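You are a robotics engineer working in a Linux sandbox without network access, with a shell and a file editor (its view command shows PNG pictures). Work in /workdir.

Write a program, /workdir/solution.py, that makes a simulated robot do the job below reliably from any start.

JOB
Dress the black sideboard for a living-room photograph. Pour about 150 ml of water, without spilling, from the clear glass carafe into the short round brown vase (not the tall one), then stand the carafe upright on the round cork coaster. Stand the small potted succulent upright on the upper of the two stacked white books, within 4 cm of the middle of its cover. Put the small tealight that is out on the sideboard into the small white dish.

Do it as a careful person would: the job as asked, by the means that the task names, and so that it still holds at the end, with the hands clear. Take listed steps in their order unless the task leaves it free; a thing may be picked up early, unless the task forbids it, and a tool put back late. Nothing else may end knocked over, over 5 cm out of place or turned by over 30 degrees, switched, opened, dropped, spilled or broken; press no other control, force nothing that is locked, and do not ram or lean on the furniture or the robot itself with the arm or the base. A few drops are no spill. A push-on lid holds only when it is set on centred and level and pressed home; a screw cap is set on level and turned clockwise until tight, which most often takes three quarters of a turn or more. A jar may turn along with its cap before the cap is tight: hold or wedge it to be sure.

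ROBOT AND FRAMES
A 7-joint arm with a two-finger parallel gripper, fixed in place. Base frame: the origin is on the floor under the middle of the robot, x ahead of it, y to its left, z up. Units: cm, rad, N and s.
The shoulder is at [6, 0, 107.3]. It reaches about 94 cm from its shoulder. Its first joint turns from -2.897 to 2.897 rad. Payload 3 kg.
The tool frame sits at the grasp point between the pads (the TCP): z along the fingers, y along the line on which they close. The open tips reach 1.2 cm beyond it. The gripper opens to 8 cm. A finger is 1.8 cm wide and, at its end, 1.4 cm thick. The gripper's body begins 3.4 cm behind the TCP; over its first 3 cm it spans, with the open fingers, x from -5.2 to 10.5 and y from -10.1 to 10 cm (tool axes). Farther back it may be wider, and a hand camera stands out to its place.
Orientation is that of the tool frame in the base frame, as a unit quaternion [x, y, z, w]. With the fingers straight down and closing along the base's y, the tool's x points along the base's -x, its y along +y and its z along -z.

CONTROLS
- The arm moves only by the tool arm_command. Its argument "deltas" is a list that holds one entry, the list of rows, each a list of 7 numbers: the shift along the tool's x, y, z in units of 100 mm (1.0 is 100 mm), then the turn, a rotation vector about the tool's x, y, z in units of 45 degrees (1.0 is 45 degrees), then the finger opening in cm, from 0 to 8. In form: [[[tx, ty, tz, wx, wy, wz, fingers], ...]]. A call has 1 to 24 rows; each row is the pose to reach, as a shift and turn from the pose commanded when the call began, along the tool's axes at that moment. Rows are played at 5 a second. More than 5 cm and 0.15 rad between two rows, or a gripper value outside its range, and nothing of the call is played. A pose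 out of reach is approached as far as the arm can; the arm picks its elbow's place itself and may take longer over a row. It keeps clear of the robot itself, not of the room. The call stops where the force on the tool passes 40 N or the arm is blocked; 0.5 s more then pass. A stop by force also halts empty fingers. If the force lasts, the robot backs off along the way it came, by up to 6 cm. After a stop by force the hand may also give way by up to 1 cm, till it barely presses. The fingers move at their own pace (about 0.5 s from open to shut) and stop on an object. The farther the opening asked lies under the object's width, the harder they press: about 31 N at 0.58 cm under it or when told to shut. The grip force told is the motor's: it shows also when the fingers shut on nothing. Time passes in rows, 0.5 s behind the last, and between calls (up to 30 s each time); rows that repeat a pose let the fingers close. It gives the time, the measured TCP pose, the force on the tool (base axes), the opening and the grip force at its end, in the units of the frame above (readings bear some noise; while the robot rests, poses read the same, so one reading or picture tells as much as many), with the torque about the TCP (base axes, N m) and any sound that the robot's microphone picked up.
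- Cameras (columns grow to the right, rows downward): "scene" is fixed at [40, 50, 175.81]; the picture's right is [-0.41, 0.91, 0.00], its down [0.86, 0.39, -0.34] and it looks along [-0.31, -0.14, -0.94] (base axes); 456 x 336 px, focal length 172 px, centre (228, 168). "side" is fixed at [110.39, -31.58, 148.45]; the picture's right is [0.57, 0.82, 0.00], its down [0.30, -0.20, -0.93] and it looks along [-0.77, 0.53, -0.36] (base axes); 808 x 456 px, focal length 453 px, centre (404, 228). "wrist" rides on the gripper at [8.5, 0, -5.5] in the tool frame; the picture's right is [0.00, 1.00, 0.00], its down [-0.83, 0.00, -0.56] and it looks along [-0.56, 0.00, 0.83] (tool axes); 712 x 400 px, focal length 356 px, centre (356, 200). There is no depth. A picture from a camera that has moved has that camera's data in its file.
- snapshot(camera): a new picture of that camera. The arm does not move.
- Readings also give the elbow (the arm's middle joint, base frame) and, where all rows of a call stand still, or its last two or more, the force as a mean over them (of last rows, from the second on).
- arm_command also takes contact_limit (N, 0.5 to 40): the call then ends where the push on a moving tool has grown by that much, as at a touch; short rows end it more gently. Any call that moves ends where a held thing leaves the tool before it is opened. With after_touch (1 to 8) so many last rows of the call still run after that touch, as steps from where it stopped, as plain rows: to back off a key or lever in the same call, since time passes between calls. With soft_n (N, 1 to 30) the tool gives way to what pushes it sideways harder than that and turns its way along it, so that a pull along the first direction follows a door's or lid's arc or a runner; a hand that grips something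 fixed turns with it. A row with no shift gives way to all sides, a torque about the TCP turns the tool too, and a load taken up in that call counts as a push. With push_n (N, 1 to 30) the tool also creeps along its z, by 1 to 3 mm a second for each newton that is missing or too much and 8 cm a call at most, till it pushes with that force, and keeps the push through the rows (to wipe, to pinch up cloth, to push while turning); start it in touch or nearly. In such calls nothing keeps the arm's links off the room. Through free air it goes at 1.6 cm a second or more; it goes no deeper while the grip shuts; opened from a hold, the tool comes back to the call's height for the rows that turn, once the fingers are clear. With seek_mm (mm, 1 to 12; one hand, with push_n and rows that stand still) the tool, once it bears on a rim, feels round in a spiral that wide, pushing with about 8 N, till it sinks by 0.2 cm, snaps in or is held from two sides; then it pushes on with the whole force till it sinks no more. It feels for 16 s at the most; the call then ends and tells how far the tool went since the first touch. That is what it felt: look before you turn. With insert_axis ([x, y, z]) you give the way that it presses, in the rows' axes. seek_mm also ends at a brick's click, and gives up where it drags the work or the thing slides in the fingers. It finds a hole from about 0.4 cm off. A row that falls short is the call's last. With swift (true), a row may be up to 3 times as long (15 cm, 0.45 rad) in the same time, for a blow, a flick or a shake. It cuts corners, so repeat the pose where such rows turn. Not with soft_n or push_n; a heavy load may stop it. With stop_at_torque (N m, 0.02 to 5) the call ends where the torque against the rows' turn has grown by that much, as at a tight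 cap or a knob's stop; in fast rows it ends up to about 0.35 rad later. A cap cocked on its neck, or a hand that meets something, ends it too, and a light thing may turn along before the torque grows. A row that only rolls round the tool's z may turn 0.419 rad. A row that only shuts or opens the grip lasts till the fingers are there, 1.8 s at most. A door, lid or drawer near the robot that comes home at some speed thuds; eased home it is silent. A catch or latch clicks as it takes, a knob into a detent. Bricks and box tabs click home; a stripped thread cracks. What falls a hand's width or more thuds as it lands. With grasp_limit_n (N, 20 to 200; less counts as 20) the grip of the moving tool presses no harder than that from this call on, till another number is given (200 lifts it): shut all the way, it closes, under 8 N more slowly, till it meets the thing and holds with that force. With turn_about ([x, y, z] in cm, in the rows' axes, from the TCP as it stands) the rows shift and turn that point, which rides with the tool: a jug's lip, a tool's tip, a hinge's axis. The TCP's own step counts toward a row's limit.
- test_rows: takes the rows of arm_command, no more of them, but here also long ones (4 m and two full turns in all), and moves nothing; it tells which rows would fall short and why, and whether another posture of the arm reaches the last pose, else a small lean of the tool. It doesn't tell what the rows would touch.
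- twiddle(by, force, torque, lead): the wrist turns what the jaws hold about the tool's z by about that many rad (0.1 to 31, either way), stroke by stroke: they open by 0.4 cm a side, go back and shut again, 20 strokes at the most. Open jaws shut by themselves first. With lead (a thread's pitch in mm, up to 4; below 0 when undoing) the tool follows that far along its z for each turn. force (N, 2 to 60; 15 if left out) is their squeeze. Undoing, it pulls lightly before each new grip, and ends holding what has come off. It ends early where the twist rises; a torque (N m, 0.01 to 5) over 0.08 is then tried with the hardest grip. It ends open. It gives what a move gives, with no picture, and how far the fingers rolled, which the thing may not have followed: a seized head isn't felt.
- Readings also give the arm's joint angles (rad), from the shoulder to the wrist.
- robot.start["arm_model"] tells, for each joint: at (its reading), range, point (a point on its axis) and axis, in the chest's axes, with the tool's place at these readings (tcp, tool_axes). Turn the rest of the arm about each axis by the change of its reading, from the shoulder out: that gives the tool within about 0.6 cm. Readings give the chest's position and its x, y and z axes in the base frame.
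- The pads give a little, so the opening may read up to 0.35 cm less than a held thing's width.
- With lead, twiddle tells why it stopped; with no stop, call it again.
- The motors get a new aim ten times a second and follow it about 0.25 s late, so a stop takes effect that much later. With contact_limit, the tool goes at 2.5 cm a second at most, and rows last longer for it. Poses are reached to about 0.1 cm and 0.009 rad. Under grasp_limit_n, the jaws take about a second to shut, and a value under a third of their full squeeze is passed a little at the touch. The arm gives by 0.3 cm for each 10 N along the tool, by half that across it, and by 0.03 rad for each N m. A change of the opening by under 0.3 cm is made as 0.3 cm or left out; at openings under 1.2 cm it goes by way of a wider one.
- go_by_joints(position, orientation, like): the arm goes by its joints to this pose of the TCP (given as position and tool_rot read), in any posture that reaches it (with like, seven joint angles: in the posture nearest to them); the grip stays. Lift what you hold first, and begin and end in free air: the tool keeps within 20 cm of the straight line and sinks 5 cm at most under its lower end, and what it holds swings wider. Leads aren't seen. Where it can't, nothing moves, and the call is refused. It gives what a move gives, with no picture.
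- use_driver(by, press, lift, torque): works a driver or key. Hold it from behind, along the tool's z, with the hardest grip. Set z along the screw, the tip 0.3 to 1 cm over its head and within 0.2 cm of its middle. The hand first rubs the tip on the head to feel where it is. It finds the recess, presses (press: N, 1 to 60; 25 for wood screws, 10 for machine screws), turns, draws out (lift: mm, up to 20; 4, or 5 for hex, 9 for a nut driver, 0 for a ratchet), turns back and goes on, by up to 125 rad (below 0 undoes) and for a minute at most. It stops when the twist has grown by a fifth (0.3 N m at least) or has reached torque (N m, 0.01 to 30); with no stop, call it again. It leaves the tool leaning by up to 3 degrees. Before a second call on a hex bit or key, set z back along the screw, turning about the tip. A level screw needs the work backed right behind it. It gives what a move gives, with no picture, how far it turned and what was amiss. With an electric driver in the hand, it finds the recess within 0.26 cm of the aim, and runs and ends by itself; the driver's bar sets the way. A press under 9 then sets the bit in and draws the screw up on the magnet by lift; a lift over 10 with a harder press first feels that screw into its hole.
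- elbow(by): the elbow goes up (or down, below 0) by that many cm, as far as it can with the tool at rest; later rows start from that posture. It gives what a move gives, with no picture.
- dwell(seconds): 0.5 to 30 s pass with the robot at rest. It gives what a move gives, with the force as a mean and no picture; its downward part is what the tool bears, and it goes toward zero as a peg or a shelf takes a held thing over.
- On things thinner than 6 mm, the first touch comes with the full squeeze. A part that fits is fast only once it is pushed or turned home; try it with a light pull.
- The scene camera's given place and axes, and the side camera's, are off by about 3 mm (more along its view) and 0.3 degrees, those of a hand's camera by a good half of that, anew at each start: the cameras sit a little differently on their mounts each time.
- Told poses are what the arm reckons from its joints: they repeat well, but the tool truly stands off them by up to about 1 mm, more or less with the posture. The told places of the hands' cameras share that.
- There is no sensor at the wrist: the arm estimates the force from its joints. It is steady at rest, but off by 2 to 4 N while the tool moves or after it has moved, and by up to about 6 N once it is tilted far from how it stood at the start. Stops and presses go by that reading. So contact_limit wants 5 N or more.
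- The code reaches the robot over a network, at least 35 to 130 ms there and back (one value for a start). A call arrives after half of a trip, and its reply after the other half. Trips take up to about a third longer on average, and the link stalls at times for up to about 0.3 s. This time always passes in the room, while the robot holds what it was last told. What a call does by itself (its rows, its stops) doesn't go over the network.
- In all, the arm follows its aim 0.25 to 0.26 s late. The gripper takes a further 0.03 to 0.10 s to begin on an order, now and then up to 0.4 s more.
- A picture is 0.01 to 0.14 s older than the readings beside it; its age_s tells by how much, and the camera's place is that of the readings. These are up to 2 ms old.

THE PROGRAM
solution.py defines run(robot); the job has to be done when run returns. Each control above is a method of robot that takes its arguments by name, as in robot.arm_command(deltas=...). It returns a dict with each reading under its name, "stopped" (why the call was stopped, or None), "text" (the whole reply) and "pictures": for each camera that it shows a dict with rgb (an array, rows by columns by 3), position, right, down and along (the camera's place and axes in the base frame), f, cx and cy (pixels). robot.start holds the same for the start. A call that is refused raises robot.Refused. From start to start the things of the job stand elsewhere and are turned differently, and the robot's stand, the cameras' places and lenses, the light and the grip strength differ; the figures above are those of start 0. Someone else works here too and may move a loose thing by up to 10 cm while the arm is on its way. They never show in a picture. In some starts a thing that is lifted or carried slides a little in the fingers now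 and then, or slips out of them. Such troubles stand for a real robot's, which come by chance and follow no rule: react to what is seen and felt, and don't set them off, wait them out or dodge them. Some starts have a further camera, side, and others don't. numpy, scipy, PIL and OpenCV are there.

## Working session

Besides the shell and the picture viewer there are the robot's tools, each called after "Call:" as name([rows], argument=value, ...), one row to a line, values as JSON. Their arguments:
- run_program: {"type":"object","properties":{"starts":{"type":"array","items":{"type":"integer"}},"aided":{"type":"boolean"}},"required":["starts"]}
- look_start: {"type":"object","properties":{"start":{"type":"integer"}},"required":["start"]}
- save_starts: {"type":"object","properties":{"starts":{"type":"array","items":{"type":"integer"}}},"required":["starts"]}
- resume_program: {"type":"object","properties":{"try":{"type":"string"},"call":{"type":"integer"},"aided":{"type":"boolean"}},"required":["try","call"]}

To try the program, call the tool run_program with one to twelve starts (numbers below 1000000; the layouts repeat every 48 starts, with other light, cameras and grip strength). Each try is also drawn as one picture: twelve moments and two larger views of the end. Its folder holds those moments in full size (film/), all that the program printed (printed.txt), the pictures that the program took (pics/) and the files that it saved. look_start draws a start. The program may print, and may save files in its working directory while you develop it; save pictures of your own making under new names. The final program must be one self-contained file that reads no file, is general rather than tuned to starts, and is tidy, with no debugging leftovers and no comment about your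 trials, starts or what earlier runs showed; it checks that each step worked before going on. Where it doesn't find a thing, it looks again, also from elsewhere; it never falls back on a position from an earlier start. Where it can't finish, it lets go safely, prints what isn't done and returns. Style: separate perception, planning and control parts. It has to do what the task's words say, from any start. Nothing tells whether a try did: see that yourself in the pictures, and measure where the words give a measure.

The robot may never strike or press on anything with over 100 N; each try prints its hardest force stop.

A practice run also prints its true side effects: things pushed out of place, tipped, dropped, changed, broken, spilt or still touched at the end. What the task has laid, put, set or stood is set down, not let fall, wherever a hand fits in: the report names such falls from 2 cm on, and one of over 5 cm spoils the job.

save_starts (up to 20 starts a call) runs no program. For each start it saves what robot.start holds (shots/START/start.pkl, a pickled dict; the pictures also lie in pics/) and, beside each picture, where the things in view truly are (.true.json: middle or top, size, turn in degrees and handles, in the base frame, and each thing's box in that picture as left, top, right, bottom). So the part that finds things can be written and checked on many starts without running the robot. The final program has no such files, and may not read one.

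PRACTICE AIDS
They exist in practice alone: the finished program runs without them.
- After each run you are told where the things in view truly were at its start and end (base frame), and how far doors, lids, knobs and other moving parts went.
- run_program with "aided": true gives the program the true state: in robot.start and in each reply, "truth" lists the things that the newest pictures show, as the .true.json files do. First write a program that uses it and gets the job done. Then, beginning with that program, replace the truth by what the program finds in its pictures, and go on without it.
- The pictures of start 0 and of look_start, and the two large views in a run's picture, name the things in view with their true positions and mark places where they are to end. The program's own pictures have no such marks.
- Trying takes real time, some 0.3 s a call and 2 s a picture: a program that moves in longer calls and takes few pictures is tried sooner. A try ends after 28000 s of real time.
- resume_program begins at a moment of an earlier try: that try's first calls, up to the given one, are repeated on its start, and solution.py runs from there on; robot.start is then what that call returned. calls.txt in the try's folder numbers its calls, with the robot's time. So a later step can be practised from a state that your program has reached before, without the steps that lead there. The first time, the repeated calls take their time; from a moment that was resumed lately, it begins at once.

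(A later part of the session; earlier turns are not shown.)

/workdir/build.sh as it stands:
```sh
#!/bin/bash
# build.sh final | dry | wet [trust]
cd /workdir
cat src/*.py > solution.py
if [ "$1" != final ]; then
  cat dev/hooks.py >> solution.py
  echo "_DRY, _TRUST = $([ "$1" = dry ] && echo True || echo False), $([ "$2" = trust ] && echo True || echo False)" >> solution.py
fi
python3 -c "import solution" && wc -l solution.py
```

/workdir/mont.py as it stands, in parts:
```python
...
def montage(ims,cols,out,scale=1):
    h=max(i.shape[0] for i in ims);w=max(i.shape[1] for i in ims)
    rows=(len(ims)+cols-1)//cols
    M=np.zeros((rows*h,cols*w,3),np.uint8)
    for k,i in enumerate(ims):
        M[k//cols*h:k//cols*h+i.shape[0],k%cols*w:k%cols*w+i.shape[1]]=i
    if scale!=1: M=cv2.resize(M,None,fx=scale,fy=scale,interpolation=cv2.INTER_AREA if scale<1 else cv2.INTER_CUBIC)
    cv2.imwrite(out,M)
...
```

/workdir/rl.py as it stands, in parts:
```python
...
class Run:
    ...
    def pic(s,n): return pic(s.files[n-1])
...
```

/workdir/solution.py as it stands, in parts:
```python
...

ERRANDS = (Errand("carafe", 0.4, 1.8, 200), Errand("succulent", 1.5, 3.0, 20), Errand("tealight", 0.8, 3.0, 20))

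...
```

Call:
run_program(starts=[36,37,38,39,40,41,42,43,44,45,46,47])

```text
start 36: the program ran to its end; ended at 281 s after 242 calls; force stops 0; side effects: none; picture: runs/020_start36/film.png
truly, at the start (base frame, cm): carafe middle [39.8, 15.3, 110.8], turned 63.0 degrees; round vase middle [10.5, 59.5, 106.7], turned -135.0 degrees; coaster middle [50.3, 34.4, 98.5], turned -13.0 degrees; succulent middle [55.5, 5.6, 103.4], turned -66.0 degrees; travel guide middle [25.8, 44.7, 102.7], turned -41.0 degrees; tealight middle [69.2, -16.7, 99.0], turned 52.0 degrees; trinket dish middle [61.5, 22.3, 99.4], turned -152.0 degrees
truly, at the end (base frame, cm): carafe middle [50.2, 34.4, 111.4], turned 34.0 degrees; round vase middle [10.5, 59.5, 106.7], turned -135.0 degrees; coaster middle [50.4, 34.4, 98.5], turned -13.0 degrees; succulent middle [25.7, 44.8, 109.4], turned 54.0 degrees; travel guide middle [25.8, 44.7, 102.7], turned -41.0 degrees; tealight middle [61.5, 22.3, 99.8], turned 88.0 degrees; trinket dish middle [61.5, 22.3, 99.4], turned -152.0 degrees
truly, parts that move: radio volume knob turns from 0 (shut) to 270 (open) degrees: 0 at the start, 0 to 0 on the way, 0 at the end; travel guide cover turns from 0 (shut) to 178 (open) degrees: -0 at the start, -0 to -0 on the way, -0 at the end; gardening book cover turns from 0 (shut) to 178 (open) degrees: -0 at the start, -0 to -0 on the way, -0 at the end; top drawer slides from 0 (shut) to 300 (open) mm: 0 at the start, 0 to 0 on the way, 0 at the end; radio tuning knob turns from 0 (shut) to 270 (open) degrees: 0 at the start, 0 to 0 on the way, 0 at the end
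Done, with about 167 ml poured.

start 37: the program ran to its end; ended at 340 s after 295 calls; force stops 0; side effects: none; picture: runs/020_start37/film.png
truly, at the start (base frame, cm): carafe middle [50.0, 12.3, 110.8], turned 0.0 degrees; round vase middle [45.1, 62.5, 106.7], turned -178.0 degrees; coaster middle [70.2, 3.1, 98.5], turned -129.0 degrees; succulent middle [53.4, -11.3, 103.4], turned -113.0 degrees; travel guide middle [54.9, 37.3, 102.7], turned -86.0 degrees; tealight middle [46.4, 2.3, 99.0], turned 145.0 degrees; trinket dish middle [74.2, -13.5, 99.4], turned 28.0 degrees
truly, at the end (base frame, cm): carafe middle [70.5, 3.2, 111.4], turned -46.0 degrees; round vase middle [45.1, 62.5, 106.7], turned -179.0 degrees; coaster middle [70.2, 3.1, 98.5], turned -129.0 degrees; succulent middle [54.8, 37.5, 109.4], turned -61.0 degrees; travel guide middle [54.9, 37.3, 102.7], turned -86.0 degrees; tealight middle [74.1, -13.6, 99.8], turned 31.0 degrees; trinket dish middle [74.2, -13.5, 99.4], turned 28.0 degrees
truly, parts that move: travel guide cover turns from 0 (shut) to 178 (open) degrees: -0 at the start, -0 to -0 on the way, -0 at the end; gardening book cover turns from 0 (shut) to 178 (open) degrees: -0 at the start, -0 to -0 on the way, -0 at the end; radio volume knob turns from 0 (shut) to 270 (open) degrees: 0 at the start, 0 to 0 on the way, 0 at the end; radio tuning knob turns from 0 (shut) to 270 (open) degrees: 0 at the start, 0 to 0 on the way, 0 at the end; top drawer slides from 0 (shut) to 300 (open) mm: 0 at the start, 0 to 0 on the way, 0 at the end
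Setback: the tealight slipped out of the fingers.
Setback: the tealight moved.
Done, with about 149 ml poured.

start 38: the program ran to its end; ended at 330 s after 308 calls; force stops 0; side effects: none; picture: runs/020_start38/film.png
truly, at the start (base frame, cm): carafe middle [36.9, 37.2, 110.8], turned 153.0 degrees; round vase middle [2.6, 76.6, 106.7], turned 144.0 degrees; coaster middle [49.9, 51.8, 98.5], turned 64.0 degrees; succulent middle [57.1, 13.0, 103.4], turned -32.0 degrees; travel guide middle [20.4, 62.7, 102.7], turned -41.0 degrees; tealight middle [72.5, 0.0, 99.0], turned 32.0 degrees; trinket dish middle [63.9, 32.7, 99.4], turned 144.0 degrees
truly, at the end (base frame, cm): carafe middle [49.4, 51.6, 111.4], turned 166.0 degrees; round vase middle [2.6, 76.6, 106.7], turned 144.0 degrees; coaster middle [49.9, 51.8, 98.5], turned 64.0 degrees; succulent middle [20.4, 62.8, 109.4], turned -14.0 degrees; travel guide middle [20.4, 62.7, 102.7], turned -41.0 degrees; tealight middle [64.1, 32.6, 99.8], turned -73.0 degrees; trinket dish middle [63.9, 32.7, 99.4], turned 144.0 degrees
truly, parts that move: travel guide cover turns from 0 (shut) to 178 (open) degrees: -0 at the start, -0 to -0 on the way, -0 at the end; gardening book cover turns from 0 (shut) to 178 (open) degrees: -0 at the start, -0 to -0 on the way, -0 at the end; top drawer slides from 0 (shut) to 300 (open) mm: 0 at the start, 0 to 0 on the way, 0 at the end; radio volume knob turns from 0 (shut) to 270 (open) degrees: 0 at the start, 0 to 0 on the way, 0 at the end; radio tuning knob turns from 0 (shut) to 270 (open) degrees: 0 at the start, 0 to 0 on the way, 0 at the end
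Done, with about 162 ml poured.

start 39: the program ran to its end; ended at 289 s after 228 calls; force stops 0; side effects: none; picture: runs/020_start39/film.png
truly, at the start (base frame, cm): carafe middle [35.1, 34.1, 110.8], turned 174.0 degrees; round vase middle [11.6, 91.8, 106.7], turned -36.0 degrees; coaster middle [47.5, 57.3, 98.5], turned 81.0 degrees; succulent middle [51.0, 26.0, 103.4], turned 124.0 degrees; travel guide middle [19.8, 57.8, 102.7], turned -41.0 degrees; tealight middle [64.5, 10.9, 99.0], turned 71.0 degrees; trinket dish middle [64.3, 37.8, 99.4], turned -179.0 degrees
truly, at the end (base frame, cm): carafe middle [47.9, 57.1, 111.4], turned -129.0 degrees; round vase middle [11.6, 91.8, 106.7], turned -36.0 degrees; coaster middle [47.5, 57.3, 98.5], turned 81.0 degrees; succulent middle [19.8, 57.8, 109.4], turned 140.0 degrees; travel guide middle [19.8, 57.8, 102.7], turned -41.0 degrees; tealight middle [64.2, 37.6, 99.8], turned 49.0 degrees; trinket dish middle [64.4, 37.7, 99.4], turned -179.0 degrees
truly, parts that move: travel guide cover turns from 0 (shut) to 178 (open) degrees: -0 at the start, -0 to -0 on the way, -0 at the end; gardening book cover turns from 0 (shut) to 178 (open) degrees: -0 at the start, -0 to -0 on the way, -0 at the end; top drawer slides from 0 (shut) to 300 (open) mm: 0 at the start, 0 to 0 on the way, 0 at the end; radio volume knob turns from 0 (shut) to 270 (open) degrees: 0 at the start, 0 to 0 on the way, 0 at the end; radio tuning knob turns from 0 (shut) to 270 (open) degrees: 0 at the start, 0 to 0 on the way, 0 at the end
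Done, with about 148 ml poured.

start 40: the program ran to its end; ended at 308 s after 275 calls; force stops 0; side effects: none; picture: runs/020_start40/film.png
truly, at the start (base frame, cm): carafe middle [43.8, 6.1, 110.8], turned -157.0 degrees; round vase middle [48.2, 54.4, 106.7], turned -83.0 degrees; coaster middle [66.0, 5.8, 98.5], turned -16.0 degrees; succulent middle [41.7, -36.8, 103.4], turned 166.0 degrees; travel guide middle [49.9, 29.5, 102.7], turned -86.0 degrees; tealight middle [35.3, -23.8, 99.0], turned 8.0 degrees; trinket dish middle [59.0, -10.7, 99.4], turned 71.0 degrees
truly, at the end (base frame, cm): carafe middle [65.8, 6.3, 111.4], turned 149.0 degrees; round vase middle [48.2, 54.4, 106.7], turned -84.0 degrees; coaster middle [66.0, 5.8, 98.5], turned -16.0 degrees; succulent middle [49.8, 29.6, 109.4], turned -129.0 degrees; travel guide middle [49.9, 29.5, 102.7], turned -86.0 degrees; tealight middle [58.9, -10.7, 99.8], turned -4.0 degrees; trinket dish middle [59.0, -10.7, 99.4], turned 71.0 degrees
truly, parts that move: travel guide cover turns from 0 (shut) to 178 (open) degrees: -0 at the start, -0 to -0 on the way, -0 at the end; gardening book cover turns from 0 (shut) to 178 (open) degrees: -0 at the start, -0 to -0 on the way, -0 at the end; radio volume knob turns from 0 (shut) to 270 (open) degrees: 0 at the start, 0 to 0 on the way, 0 at the end; top drawer slides from 0 (shut) to 300 (open) mm: 0 at the start, 0 to 0 on the way, 0 at the end; radio tuning knob turns from 0 (shut) to 270 (open) degrees: 0 at the start, 0 to 0 on the way, 0 at the end
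Done, with about 150 ml poured.

start 41: the program ran to its end; ended at 351 s after 319 calls; force stops 0; side effects: none; picture: runs/020_start41/film.png
truly, at the start (base frame, cm): carafe middle [53.3, 29.4, 110.8], turned -25.0 degrees; round vase middle [24.3, 77.5, 106.7], turned 133.0 degrees; coaster middle [68.2, 40.5, 98.5], turned 170.0 degrees; succulent middle [64.1, 18.9, 103.4], turned 0.0 degrees; travel guide middle [34.3, 50.4, 102.7], turned -41.0 degrees; tealight middle [77.9, -12.2, 99.0], turned -178.0 degrees; trinket dish middle [79.7, 23.7, 99.4], turned 120.0 degrees
truly, at the end (base frame, cm): carafe middle [68.0, 40.7, 111.4], turned 4.0 degrees; round vase middle [24.3, 77.5, 106.7], turned 133.0 degrees; coaster middle [68.3, 40.5, 98.5], turned 170.0 degrees; succulent middle [34.2, 50.4, 109.4], turned 38.0 degrees; travel guide middle [34.3, 50.4, 102.7], turned -41.0 degrees; tealight middle [79.5, 23.3, 99.8], turned 179.0 degrees; trinket dish middle [79.6, 23.5, 99.4], turned 121.0 degrees
truly, parts that move: radio volume knob turns from 0 (shut) to 270 (open) degrees: 0 at the start, 0 to 0 on the way, 0 at the end; radio tuning knob turns from 0 (shut) to 270 (open) degrees: 0 at the start, 0 to 0 on the way, 0 at the end; travel guide cover turns from 0 (shut) to 178 (open) degrees: -0 at the start, -0 to -0 on the way, -0 at the end; gardening book cover turns from 0 (shut) to 178 (open) degrees: -0 at the start, -0 to -0 on the way, -0 at the end; top drawer slides from 0 (shut) to 300 (open) mm: 0 at the start, 0 to 0 on the way, 0 at the end
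Setback: the radio moved.
Setback: the radio moved.
Setback: the succulent is not where it was.
Done, with about 148 ml poured.

start 42: the program ran to its end; ended at 292 s after 255 calls; force stops 0; side effects: none; picture: runs/020_start42/film.png
truly, at the start (base frame, cm): carafe middle [47.0, 21.4, 110.8], turned -141.0 degrees; round vase middle [19.4, 76.7, 106.7], turned -51.0 degrees; coaster middle [51.3, 37.8, 98.5], turned 45.0 degrees; succulent middle [53.9, 9.3, 103.4], turned -153.0 degrees; travel guide middle [24.4, 46.1, 102.7], turned -41.0 degrees; tealight middle [63.5, -5.4, 99.0], turned 139.0 degrees; trinket dish middle [68.2, 27.4, 99.4], turned 93.0 degrees; travel guide cover middle [24.6, 46.4, 104.0], turned to -0.0 degrees (shut 0.0, open 178.0); gardening book cover middle [24.6, 46.4, 101.0], turned to -0.0 degrees (shut 0.0, open 178.0); gardening book middle [24.4, 46.1, 99.7], turned -45.0 degrees
truly, at the end (base frame, cm): carafe middle [51.0, 37.6, 111.4], turned -106.0 degrees; round vase middle [19.4, 76.7, 106.7], turned -51.0 degrees; coaster middle [51.4, 37.7, 98.5], turned 45.0 degrees; succulent middle [24.4, 46.1, 109.4], turned -140.0 degrees; travel guide middle [24.4, 46.1, 102.7], turned -41.0 degrees; tealight middle [68.1, 27.4, 99.8], turned 111.0 degrees; trinket dish middle [68.2, 27.4, 99.4], turned 93.0 degrees
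truly, parts that move: travel guide cover turns from 0 (shut) to 178 (open) degrees: -0 at the start, -0 to -0 on the way, -0 at the end; gardening book cover turns from 0 (shut) to 178 (open) degrees: -0 at the start, -0 to -0 on the way, -0 at the end; radio volume knob turns from 0 (shut) to 270 (open) degrees: 0 at the start, 0 to 0 on the way, 0 at the end; top drawer slides from 0 (shut) to 300 (open) mm: 0 at the start, 0 to 0 on the way, 0 at the end; radio tuning knob turns from 0 (shut) to 270 (open) degrees: 0 at the start, 0 to 0 on the way, 0 at the end
Setback: the tealight is not where it was.
Setback: the tealight moved.
Done, with about 149 ml poured.

start 43: the program ran to its end; ended at 350 s after 303 calls; force stops 0; side effects: succulent was let fall 3 cm into its place; picture: runs/020_start43/film.png
truly, at the start (base frame, cm): carafe middle [42.8, 26.6, 110.8], turned -179.0 degrees; round vase middle [6.2, 64.6, 106.7], turned 151.0 degrees; coaster middle [54.8, 48.1, 98.5], turned -135.0 degrees; succulent middle [52.5, 14.0, 103.4], turned -33.0 degrees; travel guide middle [26.4, 51.2, 102.7], turned -41.0 degrees; tealight middle [78.9, -11.9, 99.0], turned 101.0 degrees; trinket dish middle [71.5, 26.6, 99.4], turned -87.0 degrees; travel guide cover middle [26.6, 51.5, 104.0], turned to -0.0 degrees (shut 0.0, open 178.0)
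truly, at the end (base frame, cm): carafe middle [54.7, 47.9, 111.4], turned 153.0 degrees; round vase middle [6.2, 64.6, 106.7], turned 151.0 degrees; coaster middle [54.8, 48.1, 98.5], turned -135.0 degrees; succulent middle [28.2, 49.9, 109.4], turned 33.0 degrees; travel guide middle [26.4, 51.2, 102.7], turned -41.0 degrees; tealight middle [71.5, 26.5, 99.8], turned 165.0 degrees; trinket dish middle [71.5, 26.6, 99.4], turned -87.0 degrees
truly, parts that move: travel guide cover turns from 0 (shut) to 178 (open) degrees: -0 at the start, -0 to -0 on the way, -0 at the end; gardening book cover turns from 0 (shut) to 178 (open) degrees: -0 at the start, -0 to -0 on the way, -0 at the end; radio volume knob turns from 0 (shut) to 270 (open) degrees: 0 at the start, 0 to 0 on the way, 0 at the end; top drawer slides from 0 (shut) to 300 (open) mm: 0 at the start, 0 to 0 on the way, 0 at the end; radio tuning knob turns from 0 (shut) to 270 (open) degrees: 0 at the start, 0 to 0 on the way, 0 at the end
Setback: the succulent slipped out of the fingers.
Setback: the succulent moved.
Setback: the succulent slipped out of the fingers.
Setback: the tealight slipped out of the fingers.
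Setback: the tealight moved.
Done, with about 150 ml poured.

start 44: the program ran to its end; ended at 306 s after 291 calls; force stops 0; side effects: none; picture: runs/020_start44/film.png
truly, at the start (base frame, cm): carafe middle [31.4, 40.3, 110.8], turned -74.0 degrees; round vase middle [0.8, 83.2, 106.7], turned -60.0 degrees; coaster middle [42.0, 57.1, 98.5], turned -54.0 degrees; succulent middle [48.8, 28.0, 103.4], turned -167.0 degrees; travel guide middle [13.3, 62.8, 102.7], turned -41.0 degrees; tealight middle [55.0, 13.3, 99.0], turned 132.0 degrees; trinket dish middle [52.7, 46.0, 99.4], turned -51.0 degrees; travel guide cover middle [13.6, 63.1, 104.0], turned to -0.0 degrees (shut 0.0, open 178.0); gardening book cover middle [13.6, 63.1, 101.0], turned to -0.0 degrees (shut 0.0, open 178.0); gardening book middle [13.3, 62.8, 99.7], turned -45.0 degrees
truly, at the end (base frame, cm): carafe middle [42.4, 57.0, 111.4], turned -72.0 degrees; round vase middle [0.8, 83.2, 106.7], turned -60.0 degrees; coaster middle [42.0, 57.1, 98.5], turned -54.0 degrees; succulent middle [13.3, 62.9, 109.4], turned -102.0 degrees; travel guide middle [13.3, 62.8, 102.7], turned -41.0 degrees; tealight middle [52.7, 45.9, 99.8], turned 132.0 degrees; trinket dish middle [52.7, 46.0, 99.4], turned -51.0 degrees
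truly, parts that move: travel guide cover turns from 0 (shut) to 178 (open) degrees: -0 at the start, -0 to -0 on the way, -0 at the end; gardening book cover turns from 0 (shut) to 178 (open) degrees: -0 at the start, -0 to -0 on the way, -0 at the end; radio volume knob turns from 0 (shut) to 270 (open) degrees: 0 at the start, 0 to 0 on the way, 0 at the end; top drawer slides from 0 (shut) to 300 (open) mm: 0 at the start, 0 to 0 on the way, 0 at the end; radio tuning knob turns from 0 (shut) to 270 (open) degrees: 0 at the start, 0 to 0 on the way, 0 at the end
Done, with about 147 ml poured.

start 45: the program ran to its end; ended at 337 s after 293 calls; force stops 0; side effects: none; picture: runs/020_start45/film.png
truly, at the start (base frame, cm): carafe middle [52.5, 29.7, 110.8], turned 175.0 degrees; round vase middle [20.6, 72.1, 106.7], turned -156.0 degrees; coaster middle [66.7, 44.3, 98.5], turned 29.0 degrees; succulent middle [71.2, -2.9, 103.4], turned 136.0 degrees; travel guide middle [33.6, 51.0, 102.7], turned -41.0 degrees; tealight middle [73.0, 8.9, 99.0], turned 111.0 degrees; trinket dish middle [77.1, 29.8, 99.4], turned -68.0 degrees
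truly, at the end (base frame, cm): carafe middle [66.7, 44.5, 111.4], turned -157.0 degrees; round vase middle [20.6, 72.1, 106.7], turned -156.0 degrees; coaster middle [66.7, 44.3, 98.5], turned 29.0 degrees; succulent middle [34.1, 50.6, 109.4], turned -162.0 degrees; travel guide middle [33.6, 51.0, 102.7], turned -41.0 degrees; tealight middle [77.0, 30.0, 99.8], turned 140.0 degrees; trinket dish middle [77.1, 29.8, 99.4], turned -68.0 degrees
truly, parts that move: travel guide cover turns from 0 (shut) to 178 (open) degrees: -0 at the start, -0 to -0 on the way, -0 at the end; gardening book cover turns from 0 (shut) to 178 (open) degrees: -0 at the start, -0 to -0 on the way, -0 at the end; top drawer slides from 0 (shut) to 300 (open) mm: 0 at the start, 0 to 0 on the way, 0 at the end; radio volume knob turns from 0 (shut) to 270 (open) degrees: 0 at the start, 0 to 0 on the way, 0 at the end; radio tuning knob turns from 0 (shut) to 270 (open) degrees: 0 at the start, 0 to 0 on the way, 0 at the end
Setback: the succulent slipped out of the fingers.
Setback: the succulent moved.
Done, with about 159 ml poured.

start 46: the program ran to its end; ended at 328 s after 273 calls; force stops 0; side effects: none; picture: runs/020_start46/film.png
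truly, at the start (base frame, cm): carafe middle [35.8, 34.8, 110.8], turned -163.0 degrees; round vase middle [5.7, 86.3, 106.7], turned 45.0 degrees; coaster middle [50.9, 58.0, 98.5], turned 45.0 degrees; succulent middle [45.4, 20.6, 103.4], turned 55.0 degrees; travel guide middle [24.0, 66.3, 102.7], turned -41.0 degrees; tealight middle [61.2, 24.6, 99.0], turned -99.0 degrees; trinket dish middle [61.2, 46.4, 99.4], turned 18.0 degrees
truly, at the end (base frame, cm): carafe middle [51.1, 57.9, 111.4], turned -143.0 degrees; round vase middle [5.7, 86.3, 106.7], turned 45.0 degrees; coaster middle [50.9, 58.0, 98.5], turned 45.0 degrees; succulent middle [24.1, 66.2, 109.4], turned 55.0 degrees; travel guide middle [24.0, 66.4, 102.7], turned -41.0 degrees; tealight middle [61.1, 46.2, 99.8], turned -83.0 degrees; trinket dish middle [61.2, 46.4, 99.4], turned 18.0 degrees
truly, parts that move: radio tuning knob turns from 0 (shut) to 270 (open) degrees: 0 at the start, 0 to 0 on the way, 0 at the end; radio volume knob turns from 0 (shut) to 270 (open) degrees: 0 at the start, 0 to 0 on the way, 0 at the end; travel guide cover turns from 0 (shut) to 178 (open) degrees: -0 at the start, -0 to -0 on the way, -0 at the end; gardening book cover turns from 0 (shut) to 178 (open) degrees: -0 at the start, -0 to -0 on the way, -0 at the end; top drawer slides from 0 (shut) to 300 (open) mm: 0 at the start, 0 to 0 on the way, 0 at the end
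Setback: the succulent slipped out of the fingers.
Setback: the succulent moved.
Done, with about 152 ml poured.

start 47: the program ran to its end; ended at 302 s after 279 calls; force stops 0; side effects: none; picture: runs/020_start47/film.png
truly, at the start (base frame, cm): carafe middle [33.0, 34.4, 110.8], turned 21.0 degrees; round vase middle [-2.1, 77.6, 106.7], turned -28.0 degrees; coaster middle [43.2, 53.0, 98.5], turned 45.0 degrees; succulent middle [42.0, 19.5, 103.4], turned 180.0 degrees; travel guide middle [16.2, 61.3, 102.7], turned -41.0 degrees; tealight middle [48.9, 30.8, 99.0], turned 76.0 degrees; trinket dish middle [56.3, 43.5, 99.4], turned -10.0 degrees; travel guide cover middle [16.5, 61.6, 104.0], turned to -0.0 degrees (shut 0.0, open 178.0); gardening book cover middle [16.5, 61.6, 101.0], turned to -0.0 degrees (shut 0.0, open 178.0); gardening book middle [16.2, 61.3, 99.7], turned -45.0 degrees
truly, at the end (base frame, cm): carafe middle [43.1, 53.0, 111.4], turned -24.0 degrees; round vase middle [-2.1, 77.6, 106.7], turned -28.0 degrees; coaster middle [43.2, 52.9, 98.5], turned 45.0 degrees; succulent middle [16.1, 61.3, 109.4], turned -128.0 degrees; travel guide middle [16.2, 61.3, 102.7], turned -41.0 degrees; tealight middle [56.2, 43.5, 99.8], turned 156.0 degrees; trinket dish middle [56.3, 43.6, 99.4], turned -10.0 degrees
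truly, parts that move: travel guide cover turns from 0 (shut) to 178 (open) degrees: -0 at the start, -0 to -0 on the way, -0 at the end; gardening book cover turns from 0 (shut) to 178 (open) degrees: -0 at the start, -0 to -0 on the way, -0 at the end; top drawer slides from 0 (shut) to 300 (open) mm: 0 at the start, 0 to 0 on the way, 0 at the end; radio volume knob turns from 0 (shut) to 270 (open) degrees: 0 at the start, 0 to 0 on the way, 0 at the end; radio tuning knob turns from 0 (shut) to 270 (open) degrees: 0 at the start, 0 to 0 on the way, 0 at the end
Done, with about 150 ml poured.
```

```bash
cd /workdir && export OMP_NUM_THREADS=1 OPENBLAS_NUM_THREADS=1 && python3 lv2.py t36:39.8,15.3,50.2,34.4 t37:50,12.3,70.5,3.2 t38:36.9,37.2,49.4,51.6 t39:35.1,34.1,47.9,57.1 t40:43.8,6.1,65.8,6.3 t41:53.3,29.4,68,40.7 t42:47,21.4,51,37.6 t43:42.8,26.6,54.7,47.9 t44:31.4,40.3,42.4,57 t45:52.5,29.7,66.7,44.5 t46:35.8,34.8,51.1,57.9 t47:33,34.4,43.1,53; ls runs/020_start43 runs/020_start43/film; sed -n '175,260p' runs/020_start43/calls.txt | tr '\n' ';'; python3 - <<'E'
from rl import *
for s in (43,45,46):
    print(s)
    for f in sorted(glob.glob(f'runs/020_start{s}/pics/*_wrist.png'))[-48:-14]:
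        p=pic(f); print(f[-13:-10],np.round(p['position']).astype(int),end=' ')
    print()
E
```

```text
020_start36 band 4.11 (2) -> 2.42 (10) drop 1.68 = 146 ml | top drop 1.30 = 113 ml
020_start37 band 4.26 (4) -> 2.82 (11) drop 1.44 = 125 ml | top drop 1.21 = 105 ml
020_start38 band 4.06 (5) -> 2.15 (3) drop 1.91 = 166 ml | top drop 2.31 = 200 ml
020_start39 band 4.94 (4) -> 3.04 (3) drop 1.90 = 165 ml | top drop 1.63 = 141 ml
020_start40 band 3.75 (1) -> 1.83 (9) drop 1.92 = 166 ml | top drop 1.88 = 163 ml
020_start41 band 3.76 (7) -> 1.99 (13) drop 1.76 = 153 ml | top drop 2.38 = 206 ml
020_start42 band 3.50 (3) -> 1.69 (10) drop 1.81 = 157 ml | top drop 2.22 = 192 ml
020_start43 band 3.54 (4) -> 1.69 (8) drop 1.86 = 161 ml | top drop 1.99 = 172 ml
020_start44 band 3.69 (7) -> 2.01 (8) drop 1.69 = 146 ml | top drop 1.63 = 141 ml
020_start45 band 3.74 (5) -> 1.73 (3) drop 2.02 = 175 ml | top drop 1.86 = 161 ml
020_start46 band 3.92 (6) -> 2.20 (10) drop 1.72 = 149 ml | top drop 1.50 = 130 ml
020_start47 band 3.67 (3) -> 2.01 (6) drop 1.66 = 143 ml | top drop 1.83 = 158 ml
runs/020_start43:
calls.txt
film
film.png
pics
printed.txt
solution.py

runs/020_start43/film:
00_0s.png
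01_34s.png
02_62s.png
03_126s.png
04_180s.png
05_217s.png
06_244s.png
07_272s.png
08_283s.png
09_312s.png
10_343s.png
11_350s.png
175 196.7 s arm_command;176 198.8 s arm_command;177 201.0 s go_by_joints;178 201.1 s snapshot;179 201.2 s snapshot;180 202.0 s snapshot;181 205.3 s go_by_joints;182 205.4 s snapshot;183 205.5 s snapshot;184 208.4 s go_by_joints;185 208.5 s snapshot;186 208.6 s snapshot;187 210.5 s arm_command;188 210.6 s snapshot;189 210.7 s snapshot;190 213.3 s arm_command;191 213.4 s snapshot;192 213.5 s snapshot;193 216.5 s arm_command;194 216.6 s snapshot;195 216.7 s snapshot;196 220.1 s arm_command;197 222.5 s arm_command;198 224.3 s arm_command;199 224.4 s snapshot;200 224.4 s snapshot;201 226.8 s arm_command;202 227.9 s dwell;203 229.7 s arm_command;204 231.5 s go_by_joints;205 231.6 s snapshot;206 231.7 s snapshot;207 235.0 s go_by_joints;208 235.1 s snapshot;209 235.2 s snapshot;210 237.1 s arm_command;211 237.2 s snapshot;212 237.3 s snapshot;213 240.1 s arm_command;214 240.1 s snapshot;215 240.2 s snapshot;216 243.4 s arm_command;217 243.5 s snapshot;218 243.6 s snapshot;219 247.1 s arm_command;220 248.7 s arm_command;221 250.5 s arm_command;222 250.6 s snapshot;223 250.7 s snapshot;224 255.4 s arm_command;225 255.5 s snapshot;226 255.6 s snapshot;227 256.4 s snapshot;228 257.2 s arm_command;229 259.0 s arm_command;230 261.6 s arm_command;231 263.6 s arm_command;232 265.3 s go_by_joints;233 265.4 s snapshot;234 265.5 s snapshot;235 266.4 s snapshot;236 271.9 s go_by_joints;237 272.0 s snapshot;238 272.1 s snapshot;239 273.8 s go_by_joints;240 273.8 s snapshot;241 273.9 s snapshot;242 276.4 s arm_command;243 276.5 s snapshot;244 276.6 s snapshot;245 279.3 s arm_command;246 279.4 s snapshot;247 279.6 s snapshot;248 282.7 s arm_command;249 282.7 s snapshot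;250 282.8 s snapshot;251 286.3 s arm_command;252 288.5 s arm_command;253 290.4 s arm_command;254 290.5 s snapshot;255 290.6 s snapshot;256 295.4 s arm_command;257 297.0 s arm_command;258 299.1 s go_by_joints;259 299.2 s snapshot;260 299.2 s snapshot;43
127 [  8  58 122] 144 [  8  58 122] 161 [  8  58 121] 172 [  8  58 121] 180 [ 24  45 139] 183 [ 53  42 139] 186 [ 53  42 132] 188 [ 53  42 132] 193 [ 53  42 128] 196 [ 53  42 127] 200 [ 51  14 149] 202 [ 51  14 149] 204 [ 52  15 135] 207 [ 44  16 129] 210 [ 44  16 129] 213 [ 44  16 118] 216 [ 44  15 115] 221 [ 44  16 115] 227 [ 34  29 134] 230 [ 42  23 129] 233 [ 42  23 129] 236 [ 42  23 118] 239 [ 42  23 115] 244 [ 42  23 115] 247 [ 22  44 122] 249 [ 22  44 122] 255 [ 21  38 140] 257 [ 21  38 140] 259 [ 61 -14 136] 262 [ 67 -14 121] 265 [ 67 -14 121] 268 [ 69 -14 110] 271 [ 69 -14 107] 276 [ 69 -14 107] 
45
099 [ 15  68 124] 105 [ 15  68 124] 111 [ 15  68 123] 117 [ 15  68 123] 127 [ 15  68 123] 133 [ 15  68 123] 143 [ 15  68 122] 156 [ 15  68 122] 170 [ 15  68 122] 181 [ 15  68 122] 188 [  8  49 138] 191 [ 35  52 139] 194 [ 61  43 139] 197 [ 61  43 131] 199 [ 61  43 131] 204 [ 61  43 127] 209 [ 37  16 166] 212 [ 33  47 149] 214 [ 33  47 149] 216 [ 61  22 139] 219 [ 68 -11 129] 222 [ 68 -11 129] 225 [ 68 -11 118] 228 [ 68 -11 115] 233 [ 68 -11 115] 242 [ 61  -5 134] 245 [ 62  -4 129] 248 [ 62  -4 129] 251 [ 62  -4 118] 254 [ 62  -4 115] 259 [ 62  -4 115] 262 [ 49  18 118] 265 [ 39  44 122] 267 [ 39  44 122] 
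46
078 [  3  80 124] 083 [  3  80 124] 089 [  3  80 124] 095 [  3  80 124] 101 [  3  80 124] 107 [  3  80 123] 112 [  3  80 123] 118 [  3  80 123] 124 [  2  80 123] 129 [  2  80 123] 143 [  2  80 122] 155 [  2  81 122] 171 [  2  80 122] 178 [  3  61 138] 181 [ 46  56 139] 184 [ 46  56 131] 186 [ 46  56 131] 191 [ 46  56 127] 196 [ 30  42 140] 199 [ 18  51 149] 201 [ 18  51 149] 203 [ 41  32 138] 206 [ 44  12 129] 209 [ 44  12 129] 212 [ 44  12 118] 215 [ 44  12 115] 220 [ 44  12 115] 226 [ 41  14 129] 229 [ 39  23 129] 232 [ 39  23 129] 235 [ 39  23 118] 238 [ 39  23 115] 243 [ 39  23 115] 246 [ 22  58 122] 
```

View /workdir/runs/020_start43/film.png

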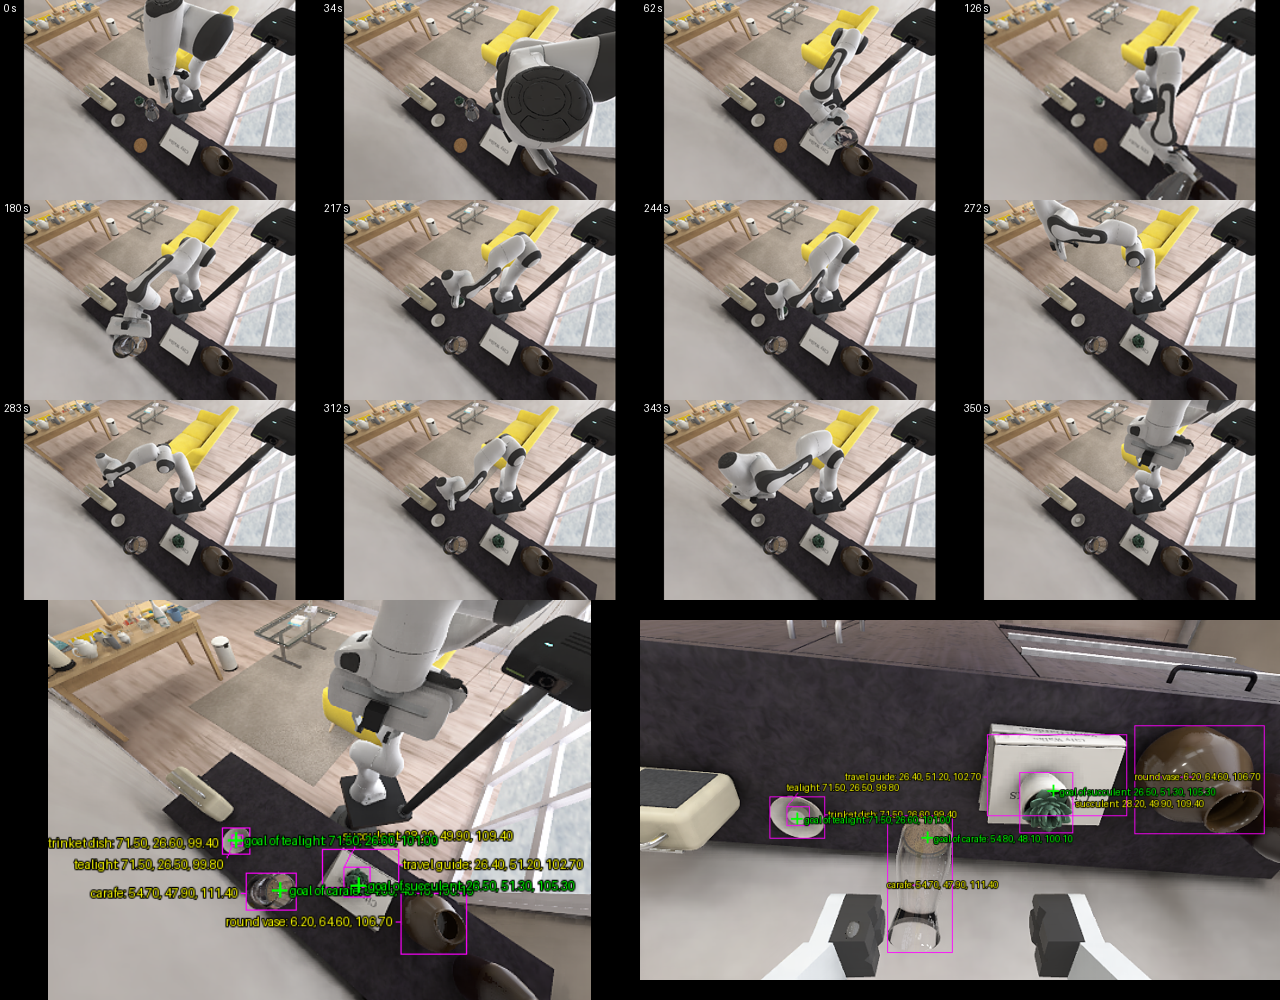

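```bash
cd /workdir && export OMP_NUM_THREADS=1 OPENBLAS_NUM_THREADS=1 && md5sum solution.py && V=1 python3 lv2.py t37:50,12.3,70.5,3.2; cat lv.py | head -40; echo; grep -c "succulent slipped" runs/0[01]*/printed.txt | grep -v ":0"; ls runs | wc -l; python3 - <<'E'
from rl import *
ims=[]
for s,ns in ((43,(216,221,244,247)),(45,(228,233,259,265)),(46,(215,220,243,246))):
    for n in ns:
        im=cv2.imread(f'runs/020_start{s}/pics/{n}_wrist.png')[100:400,130:580].copy(); cv2.putText(im,f'{s}:{n}',(5,25),0,.8,(0,255,0),2); ims.append(im)
montage(ims,4,'v/a.jpg',0.85)
E
```

```text
afa115301b4318573d33a62659d9820a  solution.py
  008_wrist.png 0 el61 d63 q0.62 top 4.88 (0.38) bottom 0.59 (1.66) band 4.29
  013_wrist.png 0 el51 d79 q0.67 top 4.93 (0.40) bottom 0.59 (1.50) band 4.34
  036_wrist.png 0 el50 d40 q0.62 top 4.74 (0.27) bottom 0.49 (1.81) band 4.25
  039_wrist.png 0 el50 d40 q0.63 top 4.75 (0.27) bottom 0.51 (2.01) band 4.24
  190_wrist.png 1 el54 d61 q0.59 top 3.52 (0.38) bottom 0.77 (0.66) band 2.75
  192_wrist.png 1 el54 d61 q0.59 top 3.50 (0.36) bottom 0.71 (0.64) band 2.79
  225_wrist.png 1 el33 d63 q0.48 top 3.77 (0.45) bottom 0.91 (1.42) band 2.86
  227_wrist.png 1 el33 d63 q0.48 top 3.74 (0.44) bottom 0.89 (1.44) band 2.86
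  232_wrist.png 1 el50 d52 q0.59 top 3.39 (0.49) bottom 0.57 (1.06) band 2.81
  238_wrist.png 1 el31 d39 q0.46 top 3.56 (0.47) bottom 0.70 (2.48) band 2.86
  294_wrist.png 1 el57 d57 q0.56 top 3.40 (0.38) bottom 0.67 (0.64) band 2.74
  297_wrist.png 1 el45 d55 q0.59 top 3.65 (0.40) bottom 0.88 (0.78) band 2.77
  310_wrist.png 1 el55 d69 q0.58 top 3.36 (0.43) bottom 0.60 (0.61) band 2.76
  313_wrist.png 1 el50 d70 q0.50 top 3.47 (0.44) bottom 0.68 (0.68) band 2.79
  315_wrist.png 1 el50 d70 q0.50 top 3.49 (0.45) bottom 0.67 (0.74) band 2.82
020_start37 band 4.26 (4) -> 2.82 (11) drop 1.44 = 125 ml | top drop 1.21 = 105 ml
# waterline before/after for wet runs
from rl import *
def level(v,th,half=50):
    a=bearing(v.eye-th.foot)+np.radians(np.arange(-half,half,.5));z=np.arange(9,-1,-1/40)
    q=v.project(th.foot+5.4*heading(a)+z[:,None,None]*UP)[0].astype(np.float32)
    im=cv2.remap(np.ascontiguousarray(v.rgb[...,::-1]),q[...,0],q[...,1],cv2.INTER_CUBIC)
    g=np.median(np.gradient(cv2.GaussianBlur(im.astype(np.float32).mean(2),(0,0),2),axis=0),1)
    pk=[(round(float(z[k]),2),round(float(g[k]),1)) for k in range(1,len(z)-1) if abs(g[k])>.25 and abs(g[k])>=max(abs(g[k-1]),abs(g[k+1])) and z[k]>1]
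    im=np.uint8(np.clip((im-np.percentile(im,2))*255./(np.percentile(im,98)-np.percentile(im,2)+1),0,255))
    for h in range(9): cv2.putText(im,f'-{h}',(0,(9-h)*40+4),0,.4,(0,0,255))
    return im,pk
ims=[]
for d in sys.argv[1:]:
    r=Run(d);held=[n for n,e in enumerate(r.L,1) if e['grip'] and e['grip'][0]=='carafe'];c=[[],[]]
    for n,e in enumerate(r.L,1):
        if e['cam']!='wrist' or held[0]<=n<=held[-1]: continue
        aft=n>held[-1];sc=r.scene(len(r.L) if aft else held[0]-1);t=sc.things['carafe'];v=r.view(n)
        f=Finder('carafe',[v],r.scene(n).standing if aft else sc.standing)
        if v.lookup(t.foot+ring(5.4,4),f.hidden[0])[2].mean()>.9:
            el=np.degrees(np.arcsin(unit(v.eye-t.foot-4*UP)[2]));c[aft].append((el+.3*np.linalg.norm(v.eye-t.foot),n,v,f,t,el))
    for cc in c:
        for _,n,v,f,t,el in sorted(cc,key=lambda x:x[0])[:int(os.environ.get('K',2))]:
            im,pk=level(v,f.polish(f.refine(t,1.2,.15)));cv2.putText(im,f'{r.start}:{n}',(60,15),0,.5,(0,255,0));ims.append(im);print(r.start,n,f'el{el:.0f} d{np.linalg.norm(v.eye-t.foot):.0f}',pk)
montage(ims,8,'v/a.jpg',1)

runs/019_start125/printed.txt:3
99
```

View /workdir/v/a.jpg

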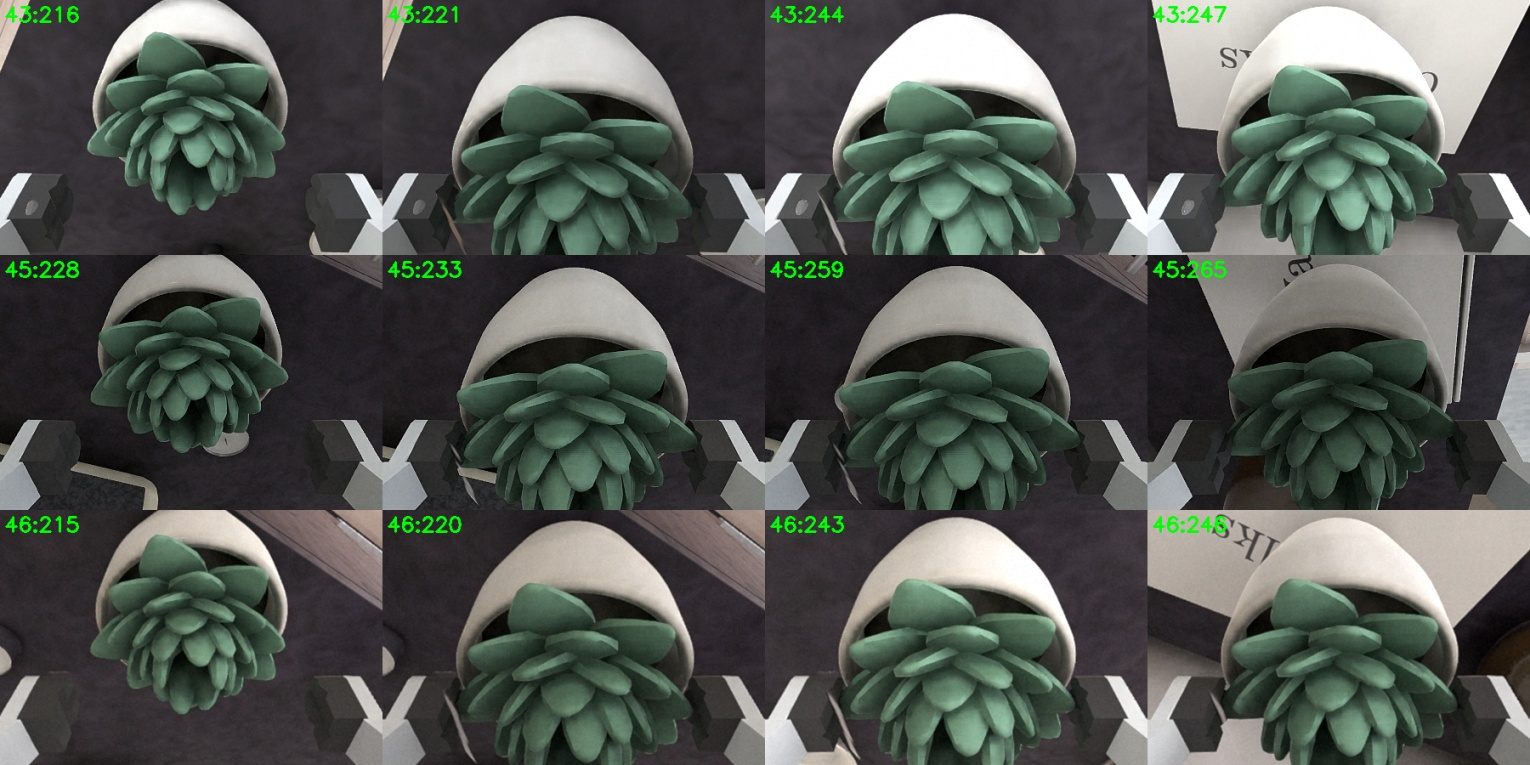

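```bash
cd /workdir && grep -l "slipped out" runs/*/printed.txt | while read f; do echo -n "$(dirname $f | cut -c6-): "; grep "^Setback.*slipped" $f | awk '{printf $3" "}'; echo; done; ./build.sh wet && sed -i 's/Errand("succulent", 1.5, 3.0, 20)/Errand("succulent", 1.5, 3.0, 200)/' solution.py && grep -n "^ERRANDS" solution.py; grep -n -A12 "205s took" runs/019_start125/printed.txt | cut -c1-200 | head -24
```

```text
014_start60: tealight 
015_start62: tealight 
016_start61: tealight tealight 
017_start99: tealight 
018_start121: tealight 
019_start125: succulent tealight 
020_start37: tealight 
020_start43: succulent succulent tealight 
020_start45: succulent 
020_start46: succulent 
1848 solution.py
1217:ERRANDS = (Errand("carafe", 0.4, 1.8, 200), Errand("succulent", 1.5, 3.0, 200), Errand("tealight", 0.8, 3.0, 20))
302:205s took w7.73
303-205s > put
304-205s > carry
305-   t 206.0 [ 54.22   9.07 109.08] F [0.4, 0.2, -3.1] w 6.14 0.5 q [ 1.74 -0.94 -1.22  2.16 -0.87  1.47 -2.34] stopped in row 5: the held thing left the tool; the commanded pose is 
306-   t 207.1 [ 54.27   9.05 109.51] F [-0.6, -0.04, 1.8] w 3.6 15.2 q [ 1.74 -0.94 -1.22  2.15 -0.86  1.47 -2.34] 
307-207s ! carry: the succulent slipped out of the fingers
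308-Setback: the succulent slipped out of the fingers.
309-   t 209.6 [ 54.27   9.03 109.46] F [2.89, 0.0, 1.93] w 7.99 0.1 q [ 1.74 -0.94 -1.22  2.15 -0.86  1.47 -2.34] 
310-   t 212.2 [ 54.27   9.01 112.07] F [1.4, 1.1, -1.0] w 7.99 0.1 q [ 1.74 -0.92 -1.18  2.11 -0.82  1.51 -2.36] 
311-   t 214.2 [ 54.21   9.   117.06] F [2.0, 1.6, -2.9] w 7.99 0.0 q [ 1.75 -0.9  -1.11  2.   -0.77  1.61 -2.38] 
312-214s > seek
313-214s > look_at
314-   t 216.3 [ 48.2   8.  127.7] F [0.1, 1.6, 0.8] w 7.99 0.1 q [ 1.1  -1.   -0.6   2.42 -0.87  1.04 -2.52] 
--
468:                                                                                                                                                                                                    
```

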